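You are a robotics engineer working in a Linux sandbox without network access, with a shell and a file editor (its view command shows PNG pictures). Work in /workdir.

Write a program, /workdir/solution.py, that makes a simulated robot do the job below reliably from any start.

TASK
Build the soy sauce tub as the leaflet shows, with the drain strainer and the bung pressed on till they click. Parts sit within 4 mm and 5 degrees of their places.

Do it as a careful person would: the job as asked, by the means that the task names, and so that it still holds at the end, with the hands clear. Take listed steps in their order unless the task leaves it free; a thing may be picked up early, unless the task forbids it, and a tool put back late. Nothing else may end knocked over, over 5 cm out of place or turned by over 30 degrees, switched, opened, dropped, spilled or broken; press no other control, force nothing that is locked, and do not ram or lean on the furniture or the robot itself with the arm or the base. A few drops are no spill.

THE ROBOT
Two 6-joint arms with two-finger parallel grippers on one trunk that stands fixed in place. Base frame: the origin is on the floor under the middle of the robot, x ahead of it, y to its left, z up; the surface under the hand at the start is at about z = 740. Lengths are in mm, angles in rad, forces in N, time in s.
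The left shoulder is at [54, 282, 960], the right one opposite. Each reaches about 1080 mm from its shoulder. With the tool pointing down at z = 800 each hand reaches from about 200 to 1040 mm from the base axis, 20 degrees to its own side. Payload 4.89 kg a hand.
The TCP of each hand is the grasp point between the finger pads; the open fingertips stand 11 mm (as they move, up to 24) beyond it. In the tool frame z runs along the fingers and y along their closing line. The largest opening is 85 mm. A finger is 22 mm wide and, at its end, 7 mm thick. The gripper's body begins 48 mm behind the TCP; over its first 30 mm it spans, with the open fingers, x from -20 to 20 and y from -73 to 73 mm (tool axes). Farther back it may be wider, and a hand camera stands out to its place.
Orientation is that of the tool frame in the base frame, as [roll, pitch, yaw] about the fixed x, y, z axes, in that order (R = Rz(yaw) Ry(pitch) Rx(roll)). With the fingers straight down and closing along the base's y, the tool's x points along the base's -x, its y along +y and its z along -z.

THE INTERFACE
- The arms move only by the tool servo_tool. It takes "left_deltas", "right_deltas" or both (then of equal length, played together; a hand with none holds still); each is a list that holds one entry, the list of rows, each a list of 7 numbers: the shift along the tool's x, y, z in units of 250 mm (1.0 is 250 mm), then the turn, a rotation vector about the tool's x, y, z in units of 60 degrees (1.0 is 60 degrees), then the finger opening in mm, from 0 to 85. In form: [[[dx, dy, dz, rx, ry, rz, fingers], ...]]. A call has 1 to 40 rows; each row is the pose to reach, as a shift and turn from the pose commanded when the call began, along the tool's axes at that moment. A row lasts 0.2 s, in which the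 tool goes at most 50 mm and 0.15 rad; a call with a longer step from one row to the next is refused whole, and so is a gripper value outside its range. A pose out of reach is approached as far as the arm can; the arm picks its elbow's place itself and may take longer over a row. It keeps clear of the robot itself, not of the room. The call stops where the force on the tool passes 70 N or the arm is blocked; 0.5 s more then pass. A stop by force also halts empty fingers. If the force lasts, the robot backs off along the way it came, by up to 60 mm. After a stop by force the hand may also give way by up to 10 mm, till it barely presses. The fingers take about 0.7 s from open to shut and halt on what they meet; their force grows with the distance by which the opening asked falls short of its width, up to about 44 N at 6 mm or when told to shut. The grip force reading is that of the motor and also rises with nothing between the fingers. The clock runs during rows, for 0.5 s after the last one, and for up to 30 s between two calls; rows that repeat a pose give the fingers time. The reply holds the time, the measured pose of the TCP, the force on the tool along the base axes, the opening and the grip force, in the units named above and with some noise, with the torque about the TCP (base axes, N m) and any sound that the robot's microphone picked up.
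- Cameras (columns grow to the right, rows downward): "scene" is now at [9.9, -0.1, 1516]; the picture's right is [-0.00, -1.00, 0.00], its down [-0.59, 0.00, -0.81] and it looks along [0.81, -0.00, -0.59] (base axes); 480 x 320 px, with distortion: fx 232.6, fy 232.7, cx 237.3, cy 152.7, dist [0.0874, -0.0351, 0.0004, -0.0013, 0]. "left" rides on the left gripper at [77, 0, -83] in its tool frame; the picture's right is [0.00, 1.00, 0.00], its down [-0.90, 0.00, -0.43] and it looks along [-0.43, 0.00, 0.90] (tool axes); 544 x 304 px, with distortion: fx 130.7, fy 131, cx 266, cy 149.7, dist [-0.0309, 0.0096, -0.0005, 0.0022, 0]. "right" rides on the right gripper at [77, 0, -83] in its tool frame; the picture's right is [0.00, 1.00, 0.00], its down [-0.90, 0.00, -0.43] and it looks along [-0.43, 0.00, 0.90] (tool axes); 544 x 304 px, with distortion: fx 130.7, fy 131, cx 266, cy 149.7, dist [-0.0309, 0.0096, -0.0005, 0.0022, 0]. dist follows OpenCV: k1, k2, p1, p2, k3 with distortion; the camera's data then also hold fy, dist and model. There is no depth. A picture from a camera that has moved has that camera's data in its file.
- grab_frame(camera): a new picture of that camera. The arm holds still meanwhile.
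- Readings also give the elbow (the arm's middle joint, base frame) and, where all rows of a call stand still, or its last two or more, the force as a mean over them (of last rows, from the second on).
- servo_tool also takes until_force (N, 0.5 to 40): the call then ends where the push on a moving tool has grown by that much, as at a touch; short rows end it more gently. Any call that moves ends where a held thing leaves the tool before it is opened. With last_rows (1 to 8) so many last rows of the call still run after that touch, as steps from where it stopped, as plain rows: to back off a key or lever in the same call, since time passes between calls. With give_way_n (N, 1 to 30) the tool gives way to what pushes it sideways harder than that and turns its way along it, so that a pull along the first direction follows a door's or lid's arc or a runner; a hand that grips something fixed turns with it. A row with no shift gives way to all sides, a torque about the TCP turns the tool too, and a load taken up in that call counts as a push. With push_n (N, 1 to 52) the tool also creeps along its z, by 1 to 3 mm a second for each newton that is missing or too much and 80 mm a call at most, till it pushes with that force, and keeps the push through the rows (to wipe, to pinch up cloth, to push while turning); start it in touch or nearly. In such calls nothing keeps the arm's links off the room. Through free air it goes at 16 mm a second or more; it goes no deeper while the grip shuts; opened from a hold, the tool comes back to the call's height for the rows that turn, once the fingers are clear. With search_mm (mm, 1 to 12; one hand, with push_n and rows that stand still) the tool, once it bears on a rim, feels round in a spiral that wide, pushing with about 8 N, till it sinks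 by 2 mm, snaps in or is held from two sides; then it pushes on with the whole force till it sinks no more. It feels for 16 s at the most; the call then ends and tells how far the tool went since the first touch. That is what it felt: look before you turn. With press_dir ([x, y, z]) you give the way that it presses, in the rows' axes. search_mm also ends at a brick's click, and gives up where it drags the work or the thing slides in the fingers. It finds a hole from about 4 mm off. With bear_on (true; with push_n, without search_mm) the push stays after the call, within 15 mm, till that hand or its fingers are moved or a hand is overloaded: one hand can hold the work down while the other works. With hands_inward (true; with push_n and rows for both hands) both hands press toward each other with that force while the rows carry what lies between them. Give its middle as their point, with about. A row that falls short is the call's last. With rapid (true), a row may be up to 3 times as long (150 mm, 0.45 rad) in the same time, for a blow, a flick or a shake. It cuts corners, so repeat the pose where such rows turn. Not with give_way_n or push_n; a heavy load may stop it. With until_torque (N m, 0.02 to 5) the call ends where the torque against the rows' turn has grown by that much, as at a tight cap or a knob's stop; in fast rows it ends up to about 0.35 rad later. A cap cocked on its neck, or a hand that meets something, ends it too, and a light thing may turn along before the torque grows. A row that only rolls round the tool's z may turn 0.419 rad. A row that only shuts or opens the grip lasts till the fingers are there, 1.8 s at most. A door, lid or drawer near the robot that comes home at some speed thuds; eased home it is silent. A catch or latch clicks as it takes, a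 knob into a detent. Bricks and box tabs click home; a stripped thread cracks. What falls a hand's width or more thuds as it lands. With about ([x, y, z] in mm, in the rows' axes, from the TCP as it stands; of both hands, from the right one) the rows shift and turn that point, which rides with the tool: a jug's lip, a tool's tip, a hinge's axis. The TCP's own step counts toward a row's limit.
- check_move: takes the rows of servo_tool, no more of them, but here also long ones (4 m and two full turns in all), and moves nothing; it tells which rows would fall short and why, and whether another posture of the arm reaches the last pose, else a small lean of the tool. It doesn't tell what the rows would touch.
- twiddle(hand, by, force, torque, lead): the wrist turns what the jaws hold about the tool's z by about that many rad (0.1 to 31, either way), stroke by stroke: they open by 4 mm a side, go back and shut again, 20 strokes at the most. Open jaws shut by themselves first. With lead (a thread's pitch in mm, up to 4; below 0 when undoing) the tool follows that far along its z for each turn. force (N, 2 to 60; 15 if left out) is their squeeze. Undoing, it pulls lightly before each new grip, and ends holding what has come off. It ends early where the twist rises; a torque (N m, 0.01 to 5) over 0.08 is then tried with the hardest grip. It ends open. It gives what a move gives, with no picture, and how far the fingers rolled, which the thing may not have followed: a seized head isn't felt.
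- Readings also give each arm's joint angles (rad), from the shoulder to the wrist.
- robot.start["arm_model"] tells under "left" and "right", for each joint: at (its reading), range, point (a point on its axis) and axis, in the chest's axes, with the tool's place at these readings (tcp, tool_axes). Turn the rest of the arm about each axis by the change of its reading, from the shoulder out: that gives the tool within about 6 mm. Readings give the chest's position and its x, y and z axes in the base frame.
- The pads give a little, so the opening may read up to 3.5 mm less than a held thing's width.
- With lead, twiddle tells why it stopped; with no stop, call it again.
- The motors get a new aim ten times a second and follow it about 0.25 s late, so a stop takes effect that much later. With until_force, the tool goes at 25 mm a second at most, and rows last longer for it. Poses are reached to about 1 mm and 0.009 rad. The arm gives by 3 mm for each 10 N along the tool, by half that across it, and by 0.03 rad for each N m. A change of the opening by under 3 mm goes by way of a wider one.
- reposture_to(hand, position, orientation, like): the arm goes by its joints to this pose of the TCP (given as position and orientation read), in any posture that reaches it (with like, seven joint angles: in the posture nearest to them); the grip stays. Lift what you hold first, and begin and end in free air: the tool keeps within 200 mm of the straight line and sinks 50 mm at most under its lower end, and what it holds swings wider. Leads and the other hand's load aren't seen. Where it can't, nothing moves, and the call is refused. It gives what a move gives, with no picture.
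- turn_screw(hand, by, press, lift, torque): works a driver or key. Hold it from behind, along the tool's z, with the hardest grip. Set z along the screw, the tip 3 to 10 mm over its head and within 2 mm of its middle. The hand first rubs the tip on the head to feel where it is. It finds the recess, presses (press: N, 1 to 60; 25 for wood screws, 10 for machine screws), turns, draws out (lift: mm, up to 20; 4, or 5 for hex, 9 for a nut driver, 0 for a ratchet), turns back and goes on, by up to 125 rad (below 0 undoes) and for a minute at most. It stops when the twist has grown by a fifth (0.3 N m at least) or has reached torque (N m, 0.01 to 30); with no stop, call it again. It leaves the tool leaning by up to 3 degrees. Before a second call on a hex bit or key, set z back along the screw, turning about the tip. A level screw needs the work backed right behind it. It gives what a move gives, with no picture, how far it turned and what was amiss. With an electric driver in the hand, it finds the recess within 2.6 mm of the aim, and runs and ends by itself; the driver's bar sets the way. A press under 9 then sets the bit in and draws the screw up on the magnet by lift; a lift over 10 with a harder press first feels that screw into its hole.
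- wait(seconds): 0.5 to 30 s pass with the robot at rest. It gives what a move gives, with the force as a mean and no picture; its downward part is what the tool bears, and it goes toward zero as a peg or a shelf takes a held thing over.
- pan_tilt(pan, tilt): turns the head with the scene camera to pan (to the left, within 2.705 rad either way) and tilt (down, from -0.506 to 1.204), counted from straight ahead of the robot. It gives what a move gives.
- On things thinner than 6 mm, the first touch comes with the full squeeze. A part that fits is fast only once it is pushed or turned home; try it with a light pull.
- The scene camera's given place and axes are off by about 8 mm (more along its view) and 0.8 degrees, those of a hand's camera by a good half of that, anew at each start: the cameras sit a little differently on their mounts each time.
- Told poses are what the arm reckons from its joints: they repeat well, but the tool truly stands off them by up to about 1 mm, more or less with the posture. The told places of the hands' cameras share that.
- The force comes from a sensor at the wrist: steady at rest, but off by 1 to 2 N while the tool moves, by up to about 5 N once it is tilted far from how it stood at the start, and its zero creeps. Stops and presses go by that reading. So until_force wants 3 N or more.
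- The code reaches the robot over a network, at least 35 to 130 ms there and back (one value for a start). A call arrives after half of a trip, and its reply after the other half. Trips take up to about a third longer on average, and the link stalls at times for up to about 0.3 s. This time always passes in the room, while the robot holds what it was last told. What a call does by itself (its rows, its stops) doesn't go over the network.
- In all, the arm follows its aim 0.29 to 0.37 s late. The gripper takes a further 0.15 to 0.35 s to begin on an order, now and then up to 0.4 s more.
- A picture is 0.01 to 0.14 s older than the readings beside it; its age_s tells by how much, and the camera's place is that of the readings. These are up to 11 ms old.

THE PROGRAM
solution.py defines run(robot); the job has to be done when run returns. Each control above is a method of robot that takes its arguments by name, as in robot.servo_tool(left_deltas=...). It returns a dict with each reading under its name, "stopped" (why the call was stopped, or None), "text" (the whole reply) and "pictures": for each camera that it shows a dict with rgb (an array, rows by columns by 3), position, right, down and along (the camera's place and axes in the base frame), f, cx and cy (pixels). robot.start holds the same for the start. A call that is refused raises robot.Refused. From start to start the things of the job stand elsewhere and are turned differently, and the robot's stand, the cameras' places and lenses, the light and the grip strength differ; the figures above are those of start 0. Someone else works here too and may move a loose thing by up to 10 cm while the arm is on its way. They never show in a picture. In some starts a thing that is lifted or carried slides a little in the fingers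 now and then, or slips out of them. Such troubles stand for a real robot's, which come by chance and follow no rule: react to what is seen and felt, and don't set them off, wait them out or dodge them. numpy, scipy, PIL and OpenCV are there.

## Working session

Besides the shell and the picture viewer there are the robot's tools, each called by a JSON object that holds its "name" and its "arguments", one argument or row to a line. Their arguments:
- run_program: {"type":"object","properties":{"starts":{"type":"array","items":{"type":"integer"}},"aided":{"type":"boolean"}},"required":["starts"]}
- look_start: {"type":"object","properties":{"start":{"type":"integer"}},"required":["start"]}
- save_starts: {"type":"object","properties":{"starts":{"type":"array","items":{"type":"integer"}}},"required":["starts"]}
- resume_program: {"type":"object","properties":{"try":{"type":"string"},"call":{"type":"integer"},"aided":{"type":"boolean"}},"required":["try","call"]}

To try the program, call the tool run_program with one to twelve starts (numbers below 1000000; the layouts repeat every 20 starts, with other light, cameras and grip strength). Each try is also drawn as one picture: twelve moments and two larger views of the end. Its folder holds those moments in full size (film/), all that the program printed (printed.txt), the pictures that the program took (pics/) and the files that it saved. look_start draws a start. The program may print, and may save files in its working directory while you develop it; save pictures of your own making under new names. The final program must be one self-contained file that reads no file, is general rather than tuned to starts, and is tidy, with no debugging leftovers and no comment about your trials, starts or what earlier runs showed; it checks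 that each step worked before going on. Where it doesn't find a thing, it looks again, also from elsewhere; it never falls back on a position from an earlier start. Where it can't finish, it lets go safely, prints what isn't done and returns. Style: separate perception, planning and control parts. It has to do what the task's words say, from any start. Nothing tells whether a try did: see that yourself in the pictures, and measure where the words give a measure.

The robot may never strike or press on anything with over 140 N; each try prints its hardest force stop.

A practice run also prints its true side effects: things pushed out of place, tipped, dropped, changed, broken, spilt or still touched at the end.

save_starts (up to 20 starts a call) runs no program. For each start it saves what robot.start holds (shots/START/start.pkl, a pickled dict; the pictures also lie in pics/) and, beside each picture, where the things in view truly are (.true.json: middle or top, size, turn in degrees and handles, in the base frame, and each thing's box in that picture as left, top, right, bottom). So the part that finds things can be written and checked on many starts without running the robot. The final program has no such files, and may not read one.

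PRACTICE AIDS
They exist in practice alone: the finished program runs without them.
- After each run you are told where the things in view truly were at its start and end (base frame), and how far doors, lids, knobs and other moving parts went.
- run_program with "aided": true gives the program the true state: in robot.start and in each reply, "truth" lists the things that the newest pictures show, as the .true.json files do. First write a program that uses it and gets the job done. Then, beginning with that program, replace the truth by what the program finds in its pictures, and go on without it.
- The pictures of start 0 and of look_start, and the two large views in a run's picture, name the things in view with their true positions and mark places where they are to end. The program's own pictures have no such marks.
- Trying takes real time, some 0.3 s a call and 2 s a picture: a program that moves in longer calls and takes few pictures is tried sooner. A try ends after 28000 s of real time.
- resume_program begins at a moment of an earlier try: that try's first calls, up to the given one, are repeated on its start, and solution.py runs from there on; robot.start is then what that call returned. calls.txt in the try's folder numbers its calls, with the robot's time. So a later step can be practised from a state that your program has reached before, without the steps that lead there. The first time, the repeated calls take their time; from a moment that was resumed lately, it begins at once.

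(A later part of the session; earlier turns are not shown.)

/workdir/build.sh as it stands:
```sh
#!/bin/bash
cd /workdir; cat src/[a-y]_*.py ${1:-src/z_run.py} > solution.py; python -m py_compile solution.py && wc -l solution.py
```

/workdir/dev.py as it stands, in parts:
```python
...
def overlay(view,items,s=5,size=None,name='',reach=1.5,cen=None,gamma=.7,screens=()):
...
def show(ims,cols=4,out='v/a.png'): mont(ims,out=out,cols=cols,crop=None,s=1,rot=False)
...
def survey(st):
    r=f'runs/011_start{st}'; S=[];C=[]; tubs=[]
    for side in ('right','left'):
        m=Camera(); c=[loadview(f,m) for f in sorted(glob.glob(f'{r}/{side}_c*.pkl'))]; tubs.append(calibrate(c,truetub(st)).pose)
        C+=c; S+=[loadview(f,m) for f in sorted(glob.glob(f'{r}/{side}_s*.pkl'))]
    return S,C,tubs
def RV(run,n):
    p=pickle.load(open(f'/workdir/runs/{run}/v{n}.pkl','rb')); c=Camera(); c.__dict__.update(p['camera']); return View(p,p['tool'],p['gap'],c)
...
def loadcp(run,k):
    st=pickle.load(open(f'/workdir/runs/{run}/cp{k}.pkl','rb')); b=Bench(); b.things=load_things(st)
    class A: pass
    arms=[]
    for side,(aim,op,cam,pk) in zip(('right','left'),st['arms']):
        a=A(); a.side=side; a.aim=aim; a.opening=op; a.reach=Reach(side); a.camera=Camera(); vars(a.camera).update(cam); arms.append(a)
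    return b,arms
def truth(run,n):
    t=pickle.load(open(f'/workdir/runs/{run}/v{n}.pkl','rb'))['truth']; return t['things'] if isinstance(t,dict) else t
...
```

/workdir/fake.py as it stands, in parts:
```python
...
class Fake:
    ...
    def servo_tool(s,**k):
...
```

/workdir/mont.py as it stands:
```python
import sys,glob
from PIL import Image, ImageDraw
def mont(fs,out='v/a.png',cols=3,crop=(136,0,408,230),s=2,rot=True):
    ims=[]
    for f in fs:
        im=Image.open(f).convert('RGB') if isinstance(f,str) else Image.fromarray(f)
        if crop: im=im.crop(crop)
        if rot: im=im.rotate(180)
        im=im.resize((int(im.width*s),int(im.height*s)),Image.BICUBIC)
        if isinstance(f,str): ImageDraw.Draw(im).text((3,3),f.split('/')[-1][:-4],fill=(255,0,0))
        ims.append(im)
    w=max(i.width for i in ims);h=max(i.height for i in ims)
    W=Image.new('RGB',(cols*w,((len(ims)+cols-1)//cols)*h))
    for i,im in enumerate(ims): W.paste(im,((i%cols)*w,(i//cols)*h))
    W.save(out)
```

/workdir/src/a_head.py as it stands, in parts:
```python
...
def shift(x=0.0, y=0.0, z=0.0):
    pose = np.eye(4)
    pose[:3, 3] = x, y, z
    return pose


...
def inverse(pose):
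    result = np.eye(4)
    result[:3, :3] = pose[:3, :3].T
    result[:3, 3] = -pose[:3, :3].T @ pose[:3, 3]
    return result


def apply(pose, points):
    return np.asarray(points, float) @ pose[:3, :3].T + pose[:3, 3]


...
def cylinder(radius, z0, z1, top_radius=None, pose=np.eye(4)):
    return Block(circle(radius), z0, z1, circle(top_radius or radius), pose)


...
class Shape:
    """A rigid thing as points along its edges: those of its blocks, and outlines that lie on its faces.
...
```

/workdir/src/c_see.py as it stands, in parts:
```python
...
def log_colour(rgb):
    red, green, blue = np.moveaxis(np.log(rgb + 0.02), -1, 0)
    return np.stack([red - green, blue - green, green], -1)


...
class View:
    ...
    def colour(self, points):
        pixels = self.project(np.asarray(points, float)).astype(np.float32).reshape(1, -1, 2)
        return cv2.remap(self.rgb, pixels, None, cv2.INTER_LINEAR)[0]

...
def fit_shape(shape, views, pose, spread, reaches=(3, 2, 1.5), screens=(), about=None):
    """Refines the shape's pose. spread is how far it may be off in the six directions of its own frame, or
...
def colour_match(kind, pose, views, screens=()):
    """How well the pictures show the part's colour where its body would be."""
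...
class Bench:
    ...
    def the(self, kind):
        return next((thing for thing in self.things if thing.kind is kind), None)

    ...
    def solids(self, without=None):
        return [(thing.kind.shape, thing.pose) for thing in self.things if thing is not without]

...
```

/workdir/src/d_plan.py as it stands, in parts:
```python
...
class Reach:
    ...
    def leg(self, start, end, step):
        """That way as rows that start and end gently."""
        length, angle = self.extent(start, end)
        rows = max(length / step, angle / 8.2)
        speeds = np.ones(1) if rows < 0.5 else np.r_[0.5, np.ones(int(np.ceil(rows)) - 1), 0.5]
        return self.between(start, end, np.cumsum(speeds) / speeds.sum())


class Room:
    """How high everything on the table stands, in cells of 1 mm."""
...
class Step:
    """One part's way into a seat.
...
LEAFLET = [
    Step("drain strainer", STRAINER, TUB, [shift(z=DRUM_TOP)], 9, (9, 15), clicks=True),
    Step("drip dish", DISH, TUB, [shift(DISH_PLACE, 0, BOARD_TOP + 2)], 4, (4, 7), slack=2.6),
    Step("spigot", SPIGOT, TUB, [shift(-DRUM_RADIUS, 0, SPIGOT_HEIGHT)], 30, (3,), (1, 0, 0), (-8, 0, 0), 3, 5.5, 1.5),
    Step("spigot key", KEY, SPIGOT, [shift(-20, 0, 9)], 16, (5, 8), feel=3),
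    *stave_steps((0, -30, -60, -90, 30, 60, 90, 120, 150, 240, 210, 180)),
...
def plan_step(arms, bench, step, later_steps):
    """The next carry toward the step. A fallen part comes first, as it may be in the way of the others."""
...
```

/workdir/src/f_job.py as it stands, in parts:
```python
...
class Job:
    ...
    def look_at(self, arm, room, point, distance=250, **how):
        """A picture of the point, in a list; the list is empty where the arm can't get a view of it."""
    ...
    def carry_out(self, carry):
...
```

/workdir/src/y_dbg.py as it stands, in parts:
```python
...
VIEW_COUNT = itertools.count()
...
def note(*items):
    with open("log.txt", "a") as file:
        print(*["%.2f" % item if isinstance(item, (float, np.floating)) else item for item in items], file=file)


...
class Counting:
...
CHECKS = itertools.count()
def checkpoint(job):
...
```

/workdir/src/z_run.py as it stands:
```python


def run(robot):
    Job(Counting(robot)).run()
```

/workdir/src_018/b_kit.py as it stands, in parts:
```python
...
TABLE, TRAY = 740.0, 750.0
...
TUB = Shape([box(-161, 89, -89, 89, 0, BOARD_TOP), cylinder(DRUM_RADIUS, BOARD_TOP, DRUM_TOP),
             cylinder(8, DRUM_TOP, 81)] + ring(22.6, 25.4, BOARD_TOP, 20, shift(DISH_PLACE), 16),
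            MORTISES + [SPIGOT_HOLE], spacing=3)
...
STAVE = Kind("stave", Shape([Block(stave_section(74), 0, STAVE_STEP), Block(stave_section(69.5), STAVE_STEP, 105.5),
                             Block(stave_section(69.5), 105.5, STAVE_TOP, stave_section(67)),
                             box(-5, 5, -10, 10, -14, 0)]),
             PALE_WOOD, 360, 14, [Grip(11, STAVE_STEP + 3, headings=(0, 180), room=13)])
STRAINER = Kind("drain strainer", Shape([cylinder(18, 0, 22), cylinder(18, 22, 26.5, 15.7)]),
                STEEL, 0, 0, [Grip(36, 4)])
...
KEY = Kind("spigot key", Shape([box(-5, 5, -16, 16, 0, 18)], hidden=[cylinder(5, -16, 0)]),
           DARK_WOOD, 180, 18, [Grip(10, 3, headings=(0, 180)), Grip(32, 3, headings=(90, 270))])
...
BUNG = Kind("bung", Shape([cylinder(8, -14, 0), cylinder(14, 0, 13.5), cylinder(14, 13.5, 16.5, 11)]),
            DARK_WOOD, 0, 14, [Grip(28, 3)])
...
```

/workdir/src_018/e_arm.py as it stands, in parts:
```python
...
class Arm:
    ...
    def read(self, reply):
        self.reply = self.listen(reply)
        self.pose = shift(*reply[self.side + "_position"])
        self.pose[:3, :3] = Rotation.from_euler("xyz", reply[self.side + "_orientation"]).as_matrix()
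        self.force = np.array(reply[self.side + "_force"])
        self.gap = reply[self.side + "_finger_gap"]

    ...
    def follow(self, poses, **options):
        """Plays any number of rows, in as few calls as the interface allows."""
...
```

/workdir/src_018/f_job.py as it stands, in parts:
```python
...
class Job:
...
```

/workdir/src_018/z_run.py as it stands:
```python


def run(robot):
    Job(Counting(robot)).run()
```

```bash
cd /workdir; cat > x/drop.py <<'EOF'


class Dropped(Exception):
    pass


ARMED = []


def sabotage(job, arm, way, step):
    if step != 32 or not ARMED:
        return
    carry, poses = ARMED.pop(), [arm.aim]
    for goal in way:
        poses += list(arm.reach.leg(poses[-1], goal, step))
    poses = poses[1:] + poses[-1:] * 2
    k = RNG.integers(0, len(poses) - 1)
    if k > 6:
        arm.follow(poses[:k - 5]); poses, k = poses[k - 5:], 5
    rows = arm.rows(poses[:k + 4])
    for row in rows[k:]:
        row[6] = float(carry.grip.width + 14)
    arm.read(arm.robot.servo_tool(**{arm.side + "_deltas": [rows]}))
    arm.aim, arm.opening = arm.pose, carry.grip.width + 14
    carry.thing.pose = arm.pose @ inverse(carry.tool)
    raise Dropped


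def things_of(arm):
    t = arm.seen.get("truth")
    return t["things"] if isinstance(t, dict) else t or []


def run(robot):
    global RNG
    RNG = np.random.default_rng(int(robot.start["left_position"][0] * 10))
    job = Job(Counting(robot))
    job.survey()
    bench, extra_solids, known = job.bench, [], []
    plain = bench.solids
    bench.solids = lambda without=None: plain(without) + extra_solids
    staves = [s for s in LEAFLET if s.kind is STAVE]
    plan = [(s, 0) for s in staves[:int(RNG.integers(0, 5))]]
    rest = [LEAFLET[0], LEAFLET[1], LEAFLET[2], Step("spigot key", KEY, TUB, [shift(-103, 0, 53)], 16, (5, 8)), staves[5], staves[7], staves[10],
            LEAFLET[16], LEAFLET[17], LEAFLET[18], Step("bung", BUNG, TUB, [shift(z=190)], 14, (5, 8))]
    plan += [(rest[k], 1) for k in RNG.permutation(len(rest))]
    for number, (step, drop) in enumerate(plan):
        try:
            carry = plan_step(job.arms, bench, step, [])
            if carry is None:
                note("no plan", step.name); continue
            ARMED[:] = [carry] * drop
            job.carry_out(carry)
        except (Lost, Stuck) as trouble:
            note("lost", step.name, trouble)
        except Dropped:
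            thing, arm = carry.thing, carry.arm
            bench.things.remove(thing)
            checkpoint(job)
            first = next(VIEW_COUNT) + 1
            x, y, _ = thing.middle
            tub = bench.the(TUB).pose
            room = Room(bench.solids() + [(Shape([cylinder(85, 0, 130 + 100 * any(t.step for t in bench.things))]), tub)], TRAY + 100)
            seen = {}
            try:
                for dx, dy in ((0, 0), (-110, -80), (-110, 80), (40, 90), (40, -90)):
                    if job.look_at(arm, room, (x + dx, y + dy, TRAY), 240):
                        for t in things_of(arm):
                            seen[t["name"], tuple(np.round(np.array(t["centre"]) / 6))] = t
                strays = [t for t in seen.values() if t["name"] not in ("tub bottom",) and "tray" not in t["name"] and "leaflet" not in t["name"]
                          and min(np.linalg.norm(np.array(t["centre"]) - m) for m in [o.middle for o in bench.things] + known) > 7]
                note("DROP", step.kind.name, "at", thing.middle, "views from", first, [(t["name"], t["centre"], t["tilt"], t["yaw"], t["foot_top_z"]) for t in strays])
                close = next(VIEW_COUNT) + 1
                for t in strays:
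                    known.append(np.array(t["centre"]))
                    radius = 0.5 * max(t["size"])
                    extra_solids.append((Shape([cylinder(radius, 0, t["foot_top_z"][1] - 740)]), shift(*t["centre"][:2], 740)))
                    for o in list(bench.things):
                        if o.kind.name == t["name"] and not any(np.linalg.norm(np.array(u["centre"]) - o.middle) < 7 for u in seen.values()):
                            bench.things.remove(o)
                for t in strays[:1]:
                    room = Room(bench.solids(), TRAY + 30)
                    for roll, lean in ((0, 30), (-100, 10), (100, 10)):
                        job.look_at(arm, room, t["centre"], 60 + 0.25 * max(t["size"]), roll=roll, lean=lean, origin=np.zeros(3))
                pickle.dump(dict(kind=step.kind.name, at=thing.middle, first=first, close=close, end=next(VIEW_COUNT), strays=strays, cp=next(CHECKS) - 1),
                            open(f"d{number}.pkl", "wb"))
            except Stuck as trouble:
                note("stuck", trouble)
EOF
./build.sh x/drop.py
```

```text
1790 solution.py
```

{"name": "run_program", "arguments": {
  "starts": [0,1,2,3,4,5,6,7],
  "aided": true
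}}

```text
start 0: the program ran to its end; ended at 385 s after 204 calls; force stops 0; side effects: none; picture: runs/019_start0/film.png
truly, at the start (base frame, mm): tub bottom middle [836.0, -36.0, 780.0], turned -81.0 degrees; stave middle [819.0, 354.0, 812.0], turned -90.0 degrees; stave middle [819.0, 306.0, 812.0], turned -90.0 degrees; stave middle [819.0, 258.0, 812.0], turned -90.0 degrees; stave middle [819.0, 210.0, 812.0], turned -90.0 degrees; stave middle [818.0, 162.0, 812.0], turned -90.0 degrees; stave middle [818.0, 114.0, 812.0], turned -90.0 degrees; stave middle [914.0, 354.0, 812.0], turned -90.0 degrees; stave middle [914.0, 306.0, 812.0], turned -90.0 degrees; stave middle [914.0, 258.0, 812.0], turned -90.0 degrees; stave middle [914.0, 210.0, 812.0], turned -90.0 degrees; stave middle [913.0, 162.0, 812.0], turned -90.0 degrees; stave middle [913.0, 114.0, 812.0], turned -90.0 degrees; broad hoop middle [868.0, -255.0, 763.0], turned -89.0 degrees; narrow hoop middle [698.0, -259.0, 758.0], turned -89.0 degrees; drip dish middle [736.0, 134.0, 757.0], turned -90.0 degrees
truly, at the end (base frame, mm): tub bottom middle [836.0, -36.0, 780.0], turned -81.0 degrees; stave middle [936.0, -20.0, 860.0], turned -81.0 degrees; stave middle [842.0, 299.0, 812.0], turned -84.0 degrees; stave middle [849.0, 251.0, 812.0], turned -84.0 degrees; stave middle [881.0, -96.0, 860.0], turned -170.0 degrees; stave middle [913.0, -82.0, 860.0], turned -141.0 degrees; stave middle [932.0, -54.0, 860.0], turned -111.0 degrees; stave middle [931.0, 356.0, 812.0], turned -84.0 degrees; stave middle [936.0, 309.0, 812.0], turned -84.0 degrees; stave middle [943.0, 261.0, 812.0], turned -84.0 degrees; stave middle [949.0, 214.0, 812.0], turned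 -84.0 degrees; stave middle [954.0, 166.0, 812.0], turned -84.0 degrees; stave middle [956.0, 118.0, 812.0], turned -84.0 degrees; broad hoop middle [922.0, -68.0, 811.0], turned -86.0 degrees; narrow hoop middle [720.0, -206.0, 761.0], turned -17.0 degrees; drip dish middle [765.0, 133.0, 757.0], turned -70.0 degrees

start 1: the program ran to its end; ended at 435 s after 253 calls; force stops 0; side effects: none; picture: runs/019_start1/film.png
truly, at the start (base frame, mm): tub bottom middle [809.0, -21.0, 780.0], turned -92.0 degrees; stave middle [820.0, 355.0, 812.0], turned -90.0 degrees; stave middle [820.0, 307.0, 812.0], turned -90.0 degrees; stave middle [820.0, 259.0, 812.0], turned -90.0 degrees; stave middle [820.0, 211.0, 812.0], turned -90.0 degrees; stave middle [820.0, 163.0, 812.0], turned -90.0 degrees; stave middle [820.0, 115.0, 812.0], turned -90.0 degrees; stave middle [915.0, 355.0, 812.0], turned -90.0 degrees; stave middle [915.0, 307.0, 812.0], turned -90.0 degrees; stave middle [915.0, 259.0, 812.0], turned -90.0 degrees; stave middle [915.0, 211.0, 812.0], turned -90.0 degrees; stave middle [915.0, 163.0, 812.0], turned -90.0 degrees; stave middle [915.0, 115.0, 812.0], turned -90.0 degrees; broad hoop middle [871.0, -263.0, 763.0], turned -90.0 degrees; narrow hoop middle [701.0, -263.0, 758.0], turned -90.0 degrees; drip dish middle [738.0, 135.0, 757.0], turned -90.0 degrees
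truly, at the end (base frame, mm): tub bottom middle [809.0, -21.0, 780.0], turned -92.0 degrees; stave middle [820.0, 355.0, 812.0], turned -90.0 degrees; stave middle [820.0, 307.0, 812.0], turned -90.0 degrees; stave middle [808.0, 143.0, 825.0], turned -31.0 degrees; stave middle [820.0, 211.0, 812.0], turned -90.0 degrees; stave middle [765.0, 101.0, 761.0], turned -28.0 degrees; stave middle [911.0, -25.0, 860.0], turned -91.0 degrees; stave middle [915.0, 355.0, 812.0], turned -90.0 degrees; stave middle [915.0, 307.0, 812.0], turned -90.0 degrees; stave middle [915.0, 259.0, 812.0], turned -90.0 degrees; stave middle [915.0, 211.0, 812.0], turned -90.0 degrees; stave middle [915.0, 163.0, 812.0], turned -90.0 degrees; stave middle [915.0, 115.0, 812.0], turned -90.0 degrees; broad hoop middle [852.0, -165.0, 795.0], turned -84.0 degrees; narrow hoop middle [706.0, -250.0, 758.0], turned -90.0 degrees; drip dish middle [736.0, 136.0, 757.0], turned -88.0 degrees

start 2: the program ran to its end; ended at 483 s after 269 calls; force stops 0; side effects: none; picture: runs/019_start2/film.png
truly, at the start (base frame, mm): tub bottom middle [824.0, -30.0, 780.0], turned -95.0 degrees; stave middle [820.0, 355.0, 812.0], turned -90.0 degrees; stave middle [820.0, 307.0, 812.0], turned -90.0 degrees; stave middle [820.0, 259.0, 812.0], turned -90.0 degrees; stave middle [820.0, 211.0, 812.0], turned -90.0 degrees; stave middle [820.0, 163.0, 812.0], turned -90.0 degrees; stave middle [820.0, 115.0, 812.0], turned -90.0 degrees; stave middle [915.0, 355.0, 812.0], turned -90.0 degrees; stave middle [915.0, 307.0, 812.0], turned -90.0 degrees; stave middle [915.0, 259.0, 812.0], turned -90.0 degrees; stave middle [915.0, 211.0, 812.0], turned -90.0 degrees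; stave middle [915.0, 163.0, 812.0], turned -90.0 degrees; stave middle [915.0, 115.0, 812.0], turned -90.0 degrees; broad hoop middle [871.0, -263.0, 763.0], turned -90.0 degrees; narrow hoop middle [701.0, -263.0, 758.0], turned -90.0 degrees; drip dish middle [738.0, 135.0, 757.0], turned -90.0 degrees
truly, at the end (base frame, mm): tub bottom middle [824.0, -30.0, 780.0], turned -95.0 degrees; stave middle [764.0, 402.0, 754.0], turned 146.0 degrees; stave middle [820.0, 307.0, 812.0], turned -90.0 degrees; stave middle [820.0, 259.0, 812.0], turned -90.0 degrees; stave middle [887.0, -93.0, 860.0], turned -155.0 degrees; stave middle [913.0, -71.0, 860.0], turned -125.0 degrees; stave middle [925.0, -39.0, 860.0], turned -95.0 degrees; stave middle [859.0, 292.0, 758.0], turned -1.0 degrees; stave middle [915.0, 307.0, 812.0], turned -90.0 degrees; stave middle [915.0, 259.0, 812.0], turned -90.0 degrees; stave middle [915.0, 211.0, 812.0], turned -90.0 degrees; stave middle [915.0, 163.0, 812.0], turned -90.0 degrees; stave middle [915.0, 115.0, 812.0], turned -90.0 degrees; broad hoop middle [870.0, -262.0, 763.0], turned -89.0 degrees; narrow hoop middle [726.0, -189.0, 758.0], turned -130.0 degrees; drip dish middle [735.0, 22.0, 766.0], turned -91.0 degrees

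start 3: the program ran to its end; ended at 441 s after 254 calls; force stops 0; side effects: none; picture: runs/019_start3/film.png
truly, at the start (base frame, mm): tub bottom middle [805.0, -55.0, 780.0], turned -99.0 degrees; stave middle [820.0, 355.0, 812.0], turned -90.0 degrees; stave middle [820.0, 307.0, 812.0], turned -90.0 degrees; stave middle [820.0, 259.0, 812.0], turned -90.0 degrees; stave middle [820.0, 211.0, 812.0], turned -90.0 degrees; stave middle [820.0, 163.0, 812.0], turned -90.0 degrees; stave middle [820.0, 115.0, 812.0], turned -90.0 degrees; stave middle [915.0, 355.0, 812.0], turned -90.0 degrees; stave middle [915.0, 307.0, 812.0], turned -90.0 degrees; stave middle [915.0, 259.0, 812.0], turned -90.0 degrees; stave middle [915.0, 211.0, 812.0], turned -90.0 degrees; stave middle [915.0, 163.0, 812.0], turned -90.0 degrees; stave middle [915.0, 115.0, 812.0], turned -90.0 degrees; broad hoop middle [871.0, -263.0, 763.0], turned -90.0 degrees; narrow hoop middle [701.0, -263.0, 758.0], turned -90.0 degrees; drip dish middle [738.0, 135.0, 757.0], turned -90.0 degrees
truly, at the end (base frame, mm): tub bottom middle [805.0, -55.0, 780.0], turned -99.0 degrees; stave middle [657.0, 215.0, 758.0], turned -106.0 degrees; stave middle [820.0, 313.0, 812.0], turned -90.0 degrees; stave middle [749.0, 252.0, 758.0], turned -15.0 degrees; stave middle [820.0, 211.0, 812.0], turned -91.0 degrees; stave middle [823.0, 163.0, 812.0], turned -90.0 degrees; stave middle [814.0, -37.0, 820.0], turned -27.0 degrees; stave middle [915.0, 355.0, 812.0], turned -90.0 degrees; stave middle [915.0, 307.0, 812.0], turned -90.0 degrees; stave middle [915.0, 259.0, 812.0], turned -90.0 degrees; stave middle [915.0, 211.0, 812.0], turned -90.0 degrees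; stave middle [915.0, 163.0, 812.0], turned -90.0 degrees; stave middle [915.0, 115.0, 812.0], turned -90.0 degrees; broad hoop middle [843.0, -60.0, 839.0], turned -71.0 degrees; narrow hoop middle [762.0, -129.0, 795.0], turned -79.0 degrees; drip dish middle [735.0, 129.0, 758.0], turned -83.0 degrees

start 4: the program ran to its end; ended at 435 s after 261 calls; force stops 0; side effects: none; picture: runs/019_start4/film.png
truly, at the start (base frame, mm): tub bottom middle [832.0, -32.0, 780.0], turned -92.0 degrees; stave middle [820.0, 355.0, 812.0], turned -90.0 degrees; stave middle [820.0, 307.0, 812.0], turned -90.0 degrees; stave middle [820.0, 259.0, 812.0], turned -90.0 degrees; stave middle [820.0, 211.0, 812.0], turned -90.0 degrees; stave middle [820.0, 163.0, 812.0], turned -90.0 degrees; stave middle [820.0, 115.0, 812.0], turned -90.0 degrees; stave middle [915.0, 355.0, 812.0], turned -90.0 degrees; stave middle [915.0, 307.0, 812.0], turned -90.0 degrees; stave middle [915.0, 259.0, 812.0], turned -90.0 degrees; stave middle [915.0, 211.0, 812.0], turned -90.0 degrees; stave middle [915.0, 163.0, 812.0], turned -90.0 degrees; stave middle [915.0, 115.0, 812.0], turned -90.0 degrees; broad hoop middle [867.0, -256.0, 763.0], turned -90.0 degrees; narrow hoop middle [697.0, -257.0, 758.0], turned -90.0 degrees; drip dish middle [738.0, 135.0, 757.0], turned -90.0 degrees
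truly, at the end (base frame, mm): tub bottom middle [832.0, -32.0, 780.0], turned -92.0 degrees; stave middle [798.0, 362.0, 770.0], turned -62.0 degrees; stave middle [820.0, 306.0, 812.0], turned -91.0 degrees; stave middle [820.0, 260.0, 812.0], turned -90.0 degrees; stave middle [822.0, 211.0, 812.0], turned -90.0 degrees; stave middle [849.0, 180.0, 773.0], turned -49.0 degrees; stave middle [873.0, 111.0, 770.0], turned 26.0 degrees; stave middle [915.0, 356.0, 812.0], turned -90.0 degrees; stave middle [915.0, 308.0, 812.0], turned -90.0 degrees; stave middle [915.0, 260.0, 812.0], turned -90.0 degrees; stave middle [918.0, 212.0, 812.0], turned -90.0 degrees; stave middle [915.0, 164.0, 812.0], turned -90.0 degrees; stave middle [918.0, 116.0, 812.0], turned -90.0 degrees; broad hoop middle [863.0, -257.0, 763.0], turned -91.0 degrees; narrow hoop middle [867.0, -48.0, 820.0], turned -94.0 degrees; drip dish middle [737.0, 119.0, 757.0], turned -87.0 degrees

start 5: the program ran to its end; ended at 518 s after 283 calls; force stops 0; side effects: tub bung on the floor; picture: runs/019_start5/film.png
truly, at the start (base frame, mm): tub bottom middle [813.0, -32.0, 780.0], turned -90.0 degrees; stave middle [820.0, 355.0, 812.0], turned -90.0 degrees; stave middle [820.0, 307.0, 812.0], turned -90.0 degrees; stave middle [820.0, 259.0, 812.0], turned -90.0 degrees; stave middle [820.0, 211.0, 812.0], turned -90.0 degrees; stave middle [820.0, 163.0, 812.0], turned -90.0 degrees; stave middle [820.0, 115.0, 812.0], turned -90.0 degrees; stave middle [915.0, 355.0, 812.0], turned -90.0 degrees; stave middle [915.0, 307.0, 812.0], turned -90.0 degrees; stave middle [915.0, 259.0, 812.0], turned -90.0 degrees; stave middle [915.0, 211.0, 812.0], turned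 -90.0 degrees; stave middle [915.0, 163.0, 812.0], turned -90.0 degrees; stave middle [915.0, 115.0, 812.0], turned -90.0 degrees; broad hoop middle [871.0, -263.0, 763.0], turned -90.0 degrees; narrow hoop middle [701.0, -263.0, 758.0], turned -90.0 degrees; drip dish middle [738.0, 135.0, 757.0], turned -90.0 degrees
truly, at the end (base frame, mm): tub bottom middle [813.0, -32.0, 780.0], turned -90.0 degrees; stave middle [915.0, -31.0, 860.0], turned -90.0 degrees; stave middle [849.0, -97.0, 860.0], turned -180.0 degrees; stave middle [749.0, 96.0, 790.0], turned -76.0 degrees; stave middle [795.0, 101.0, 779.0], turned 2.0 degrees; stave middle [882.0, -88.0, 860.0], turned -149.0 degrees; stave middle [906.0, -64.0, 860.0], turned -119.0 degrees; stave middle [857.0, 354.0, 771.0], turned -89.0 degrees; stave middle [915.0, 307.0, 812.0], turned -90.0 degrees; stave middle [915.0, 259.0, 812.0], turned -90.0 degrees; stave middle [915.0, 211.0, 812.0], turned -90.0 degrees; stave middle [915.0, 163.0, 812.0], turned -90.0 degrees; stave middle [915.0, 115.0, 812.0], turned -90.0 degrees; broad hoop middle [869.0, -262.0, 763.0], turned -90.0 degrees; narrow hoop middle [706.0, -248.0, 758.0], turned -89.0 degrees; drip dish middle [731.0, 81.0, 755.0], turned -88.0 degrees

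start 6: the program ran to its end; ended at 457 s after 267 calls; force stops 0; side effects: none; picture: runs/019_start6/film.png
truly, at the start (base frame, mm): tub bottom middle [827.0, -51.0, 780.0], turned -82.0 degrees; stave middle [820.0, 355.0, 812.0], turned -90.0 degrees; stave middle [820.0, 307.0, 812.0], turned -90.0 degrees; stave middle [820.0, 259.0, 812.0], turned -90.0 degrees; stave middle [820.0, 211.0, 812.0], turned -90.0 degrees; stave middle [820.0, 163.0, 812.0], turned -90.0 degrees; stave middle [820.0, 115.0, 812.0], turned -90.0 degrees; stave middle [915.0, 355.0, 812.0], turned -90.0 degrees; stave middle [915.0, 307.0, 812.0], turned -90.0 degrees; stave middle [915.0, 259.0, 812.0], turned -90.0 degrees; stave middle [915.0, 211.0, 812.0], turned -90.0 degrees; stave middle [915.0, 163.0, 812.0], turned -90.0 degrees; stave middle [915.0, 115.0, 812.0], turned -90.0 degrees; broad hoop middle [872.0, -262.0, 763.0], turned -91.0 degrees; narrow hoop middle [702.0, -260.0, 758.0], turned -91.0 degrees; drip dish middle [738.0, 135.0, 757.0], turned -90.0 degrees
truly, at the end (base frame, mm): tub bottom middle [827.0, -51.0, 780.0], turned -82.0 degrees; stave middle [928.0, -37.0, 860.0], turned -82.0 degrees; stave middle [829.0, 306.0, 819.0], turned -90.0 degrees; stave middle [820.0, 259.0, 812.0], turned -90.0 degrees; stave middle [820.0, 211.0, 812.0], turned -90.0 degrees; stave middle [863.0, 123.0, 800.0], turned -92.0 degrees; stave middle [923.0, -71.0, 860.0], turned -112.0 degrees; stave middle [915.0, 355.0, 812.0], turned -90.0 degrees; stave middle [915.0, 307.0, 812.0], turned -90.0 degrees; stave middle [915.0, 259.0, 812.0], turned -90.0 degrees; stave middle [915.0, 211.0, 812.0], turned -90.0 degrees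; stave middle [915.0, 163.0, 812.0], turned -90.0 degrees; stave middle [918.0, 115.0, 812.0], turned -90.0 degrees; broad hoop middle [866.0, -208.0, 766.0], turned -85.0 degrees; narrow hoop middle [700.0, -259.0, 758.0], turned -90.0 degrees; drip dish middle [738.0, 134.0, 757.0], turned -89.0 degrees

start 7: the program ran to its end; ended at 497 s after 277 calls; force stops 0; side effects: none; picture: runs/019_start7/film.png
truly, at the start (base frame, mm): tub bottom middle [838.0, -63.0, 780.0], turned -96.0 degrees; stave middle [820.0, 355.0, 812.0], turned -90.0 degrees; stave middle [820.0, 307.0, 812.0], turned -90.0 degrees; stave middle [820.0, 259.0, 812.0], turned -90.0 degrees; stave middle [820.0, 211.0, 812.0], turned -90.0 degrees; stave middle [820.0, 163.0, 812.0], turned -90.0 degrees; stave middle [820.0, 115.0, 812.0], turned -90.0 degrees; stave middle [915.0, 355.0, 812.0], turned -90.0 degrees; stave middle [915.0, 307.0, 812.0], turned -90.0 degrees; stave middle [915.0, 259.0, 812.0], turned -90.0 degrees; stave middle [915.0, 211.0, 812.0], turned -90.0 degrees; stave middle [915.0, 163.0, 812.0], turned -90.0 degrees; stave middle [915.0, 115.0, 812.0], turned -90.0 degrees; broad hoop middle [871.0, -263.0, 763.0], turned -90.0 degrees; narrow hoop middle [701.0, -263.0, 758.0], turned -90.0 degrees; drip dish middle [738.0, 135.0, 757.0], turned -90.0 degrees
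truly, at the end (base frame, mm): tub bottom middle [838.0, -63.0, 780.0], turned -96.0 degrees; stave middle [609.0, 225.0, 754.0], turned 20.0 degrees; stave middle [857.0, 168.0, 773.0], turned -132.0 degrees; stave middle [853.0, 156.0, 758.0], turned 179.0 degrees; stave middle [905.0, -130.0, 861.0], turned -156.0 degrees; stave middle [930.0, -108.0, 860.0], turned -126.0 degrees; stave middle [940.0, -74.0, 860.0], turned -96.0 degrees; stave middle [915.0, 355.0, 812.0], turned -90.0 degrees; stave middle [915.0, 307.0, 812.0], turned -90.0 degrees; stave middle [915.0, 259.0, 812.0], turned -90.0 degrees; stave middle [915.0, 211.0, 812.0], turned -90.0 degrees; stave middle [918.0, 163.0, 812.0], turned -90.0 degrees; stave middle [915.0, 115.0, 812.0], turned -90.0 degrees; broad hoop middle [943.0, -107.0, 800.0], turned -103.0 degrees; narrow hoop middle [670.0, -146.0, 761.0], turned -139.0 degrees; drip dish middle [746.0, -28.0, 768.0], turned -94.0 degrees
```

```bash
cd /workdir; ./build.sh >/dev/null; cp src_018/../solution.py /tmp/sol_dev.py; python3 - <<'EOF'
import glob,pickle,numpy as np,collections
D=collections.defaultdict(list)
for f in sorted(glob.glob('runs/019_start*/d*.pkl')):
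    d=pickle.load(open(f,'rb')); st=f.split('start')[1].split('/')[0]; n=f.split('/d')[-1][:-4]
    D[d['kind']].append('%s/%s z%.0f '%(st,n,d['at'][2])+';'.join('%s(%.0f,%.0f,%.0f)t%.0f d%.0f'%('' if d['kind'][-4:]==t['name'][-4:] else t['name'],*t['centre'],t['tilt'],np.linalg.norm(np.array(t['centre'][:2])-d['at'][:2])) for t in d['strays']))
for k,v in D.items(): print(k,' | '.join(v))
EOF
grep -h "^lost\|^no plan\|^stuck\|DROPPED" runs/019_start*/log.txt | cut -c1-120 | sort | uniq -c
```

```text
spigot key 0/10 z820  | 1/7 z818  | 4/8 z826 
spigot 0/14 z831  | 1/9 z784  | 2/11 z797  | 3/1 z826  | 4/2 z853  | 5/7 z853  | 6/10 z828  | 7/12 z877 
lid 0/4 z967 drip dish(725,150,757)t0 d130 | 1/6 z935 stave(765,101,761)t86 d57 | 2/3 z946  | 3/10 z989 stave(749,252,758)t90 d224 | 4/0 z961  | 5/6 z961  | 6/4 z961  | 7/6 z963 drip dish(746,-28,768)t16 d134
bung 0/6 z954 stave(842,299,812)t0 d330;stave(849,251,812)t2 d282;stave(931,356,812)t0 d391;stave(936,309,812)t0 d345;stave(943,261,812)t2 d300;stave(949,214,812)t2 d256;stave(954,166,812)t3 d213;stave(956,118,812)t0 d171;drip dish(765,132,757)t0 d193 | 1/3 z945  | 2/7 z853  | 3/2 z954  | 4/5 z884  | 6/11 z947  | 7/3 z848 
narrow hoop 0/7 z993 (720,-206,761)t178 d218 | 1/5 z950 (706,-250,758)t0 d97 | 2/4 z1040 (726,-189,758)t0 d189 | 3/7 z1014 (762,-130,795)t32 d92 | 4/3 z973 (867,-48,820)t0 d16 | 5/14 z958 (706,-248,758)t0 d67 | 6/2 z917 (700,-259,758)t0 d75 | 7/13 z1058 (943,-107,800)t41 d124;(670,-146,761)t3 d152
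broad hoop 0/8 z978 (922,-68,811)t34 d63 | 1/1 z1008 (852,-165,795)t25 d97 | 2/5 z881 (870,-262,763)t0 d1 | 3/9 z979 (843,-60,839)t10 d3 | 4/7 z920 (863,-257,763)t0 d81 | 5/4 z918 (869,-262,763)t0 d3 | 6/5 z993 (866,-208,766)t2 d53 | 7/11 z978 (879,-91,877)t46 d24
stave 1/10 z971 (820,355,812)t0 d1 | 1/11 z930 (808,143,825)t0 d43 | 1/2 z918 (769,95,767)t93 d73 | 2/12 z946 (859,292,758)t90 d144 | 2/8 z969 (764,402,754)t82 d80 | 2/9 z922 (820,259,812)t0 d1 | 3/3 z883 (888,25,869)t25 d27;(814,-38,820)t90 d71 | 3/4 z991 (766,247,766)t90 d102 | 3/8 z950 (657,217,764)t90 d167 | 4/10 z922 (849,180,773)t99 d101 | 4/6 z970 (798,362,770)t101 d22 | 4/9 z882 (872,111,770)t84 d77 | 5/10 z926 (722,93,796)t91 d73 | 5/12 z882 (749,96,790)t58 d90;(795,101,779)t86 d81;drip dish(731,81,755)t26 d91 | 5/13 z970 (857,354,771)t90 d58 | 6/12 z935 (820,211,812)t0 d10 | 6/7 z956 (830,304,819)t10 d9 | 6/8 z920 (863,123,800)t51 d57 | 7/7 z900 (853,156,758)t90 d147 | 7/8 z950 (609,225,754)t86 d197 | 7/9 z878 (857,168,773)t92 d69
drain strainer 1/8 z895  | 3/5 z852  | 4/1 z850  | 5/8 z863  | 6/6 z891  | 7/10 z842 
drip dish 2/10 z776 (735,22,766)t8 d44 | 3/0 z824 (737,135,757)t0 d15 | 4/4 z785 (737,118,757)t0 d78 | 5/5 z787 (738,81,754)t22 d71 | 6/9 z824 (738,134,757)t0 d14 | 7/5 z777 (748,-39,768)t0 d15
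      1 lost bung [663.2 164.9 766.3]
      1 lost drain strainer [ 904.  -413.   763.6]
      1 lost spigot key [ 686.3 -407.4  768.8]
      1 lost spigot key [ 687.1 -409.8  768.7]
      1 lost spigot key [ 688.1 -410.1  768.7]
      1 lost spigot key [ 689.  -410.7  769. ]
      1 no plan drain strainer
      2 no plan drip dish
      1 no plan spigot key
      1 no plan stave 11
      1 no plan stave 6
      1 no plan stave 8
```

```bash
cd /workdir; for f in runs/019_start*/log.txt; do grep -B6 "^lost" $f | grep -v "^checkpoint\|DROP" | sed -E 's/ +/ /g' | cut -c1-150 | sed "s/^/${f:14:1}: /"; done | head -60; python3 - <<'EOF'
exec(open('dev.py').read())
print(sorted({t['name'] for n in range(0,60,3) for t in truth('019_start1',n)}))
EOF
```

```text
2:  view 52 243.80
2:  view 53 247.70
2:  view 54 254.70
2: == drain strainer right [ 904. -413.] 10.00 254.70
2:  view 56 257.10
2: before pick 0.13 [-0. 1.2 -0.1 0. 0. -0.1]
2: lost drain strainer [ 904. -413. 763.6]
2: --
2:  view 119 465.60
2:  view 120 469.50
2:  view 121 476.60
2: == spigot key right [ 688.1 -410.1] 0.00 436.80
2:  view 123 483.00
2: before pick 0.33 [ 0.2 0.4 -0.1 0. 0. -0.4]
2: lost spigot key [ 688.1 -410.1 768.7]
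5:  view 73 333.50
5:  view 74 335.60
5: == bung left [663.2 164.9] 20.00 288.70
5:  view 77 343.20
5: before pick 0.30 [-0.5 -0.1 -0.1 0. 0. -0.1]
5: lost bung [663.2 164.9 766.3]
5: --
5:  view 86 375.40
5:  view 87 379.30
5:  view 88 386.40
5: == spigot key right [ 687.1 -409.8] 0.00 340.20
5:  view 90 394.20
5: before pick 0.17 [ 1.1 0. -0. 0. 0. -2.2]
5: lost spigot key [ 687.1 -409.8 768.7]
6:  view 29 151.40
6:  view 30 155.20
6:  view 31 162.10
6: == spigot key right [ 686.3 -407.4] 0.00 162.10
6:  view 33 166.00
6: before pick 0.32 [ 0.8 0.1 -0.1 0. 0. -0.1]
6: lost spigot key [ 686.3 -407.4 768.8]
7:  view 29 171.80
7:  view 30 174.70
7: == spigot key right [ 689. -410.7] 0.00 152.50
7:  view 33 180.90
7: before pick 0.34 [-1. 0.4 -0.1 0. 0. -0.1]
7: lost spigot key [ 689. -410.7 769. ]Traceback (most recent call last):
  File "<stdin>", line 2, in <module>
  File "<string>", line 101, in truth
FileNotFoundError: [Errno 2] No such file or directory: '/workdir/runs/019_start1/v24.pkl'
```

```bash
cd /workdir; cat > /tmp/t3.py <<'EOF'
exec(open('/workdir/dev.py').read())
ims=[]
for st,n,kind in ((6,33,KEY),(7,33,KEY),(2,123,KEY),(5,90,KEY),(2,56,STRAINER),(5,77,BUNG)):
    run=f'019_start{st}'; v=RV(run,n); b,_=loadcp(run,0); t=b.the(kind)
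    if t is None: continue
    f=fit_shape(kind.shape,[v],t.pose,(2,2,.3,0,0,2),screens=b.solids(t)); cm=colour_match(kind,f.pose,[v],b.solids(t))
    print(st,f.support,cm,log_colour(v.colour(apply(f.pose,kind.core))).mean(0)-v.camera.drum_colour)
    ims.append(overlay(v,[(kind.shape,f.pose)],s=5,size=(300,300),screens=b.solids(t),name=f'{st}'))
show(ims,6)
EOF
python3 /tmp/t3.py
```

```text
6 0.8461538461538461 0.22660117 [ 0.12 -0.16 -0.86]
7 0.9130434782608695 0.22024482 [ 0.1  -0.14 -0.97]
2 0.8873239436619719 0.22051106 [ 0.09 -0.14 -0.92]
5 0.8309859154929577 0.11972417 [ 0.14 -0.2  -1.25]
2 0.45185185185185184 0.1748467 [-0.21  0.11  0.46]
5 0.49074074074074076 0.36636236 [-0.1  -0.04 -0.15]
```

View /workdir/v/a.png

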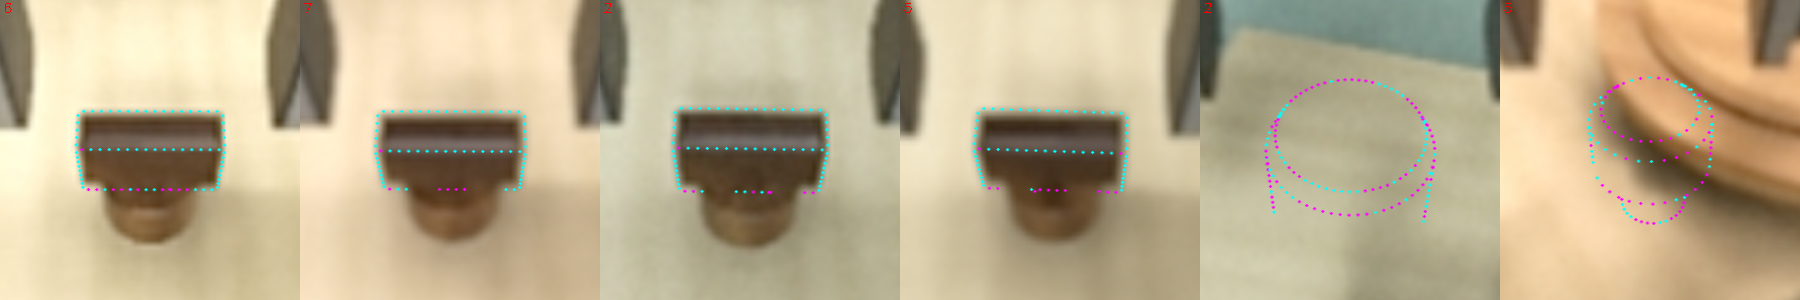

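```bash
cd /workdir; cat > /tmp/t4.py <<'EOF'
exec(open('/workdir/dev.py').read())
ims=[]
for st,n in ((1,8),(3,5),(4,1),(5,8),(6,6),(7,10),(1,3),(2,7),(3,2),(4,5),(6,11),(7,3)):
    run=f'019_start{st}'; d=pickle.load(open(f'runs/{run}/d{n}.pkl','rb')); v=RV(run,d['first'])
    im=np.ascontiguousarray((255*v.rgb[::-1,::-1]**.8).astype(np.uint8)); cv2.putText(im,f"{st}/{n} {d['kind']}",(3,12),0,.45,(255,0,0),1); ims.append(im)
show(ims,3)
EOF
python3 /tmp/t4.py
```

```text
(no output)
```

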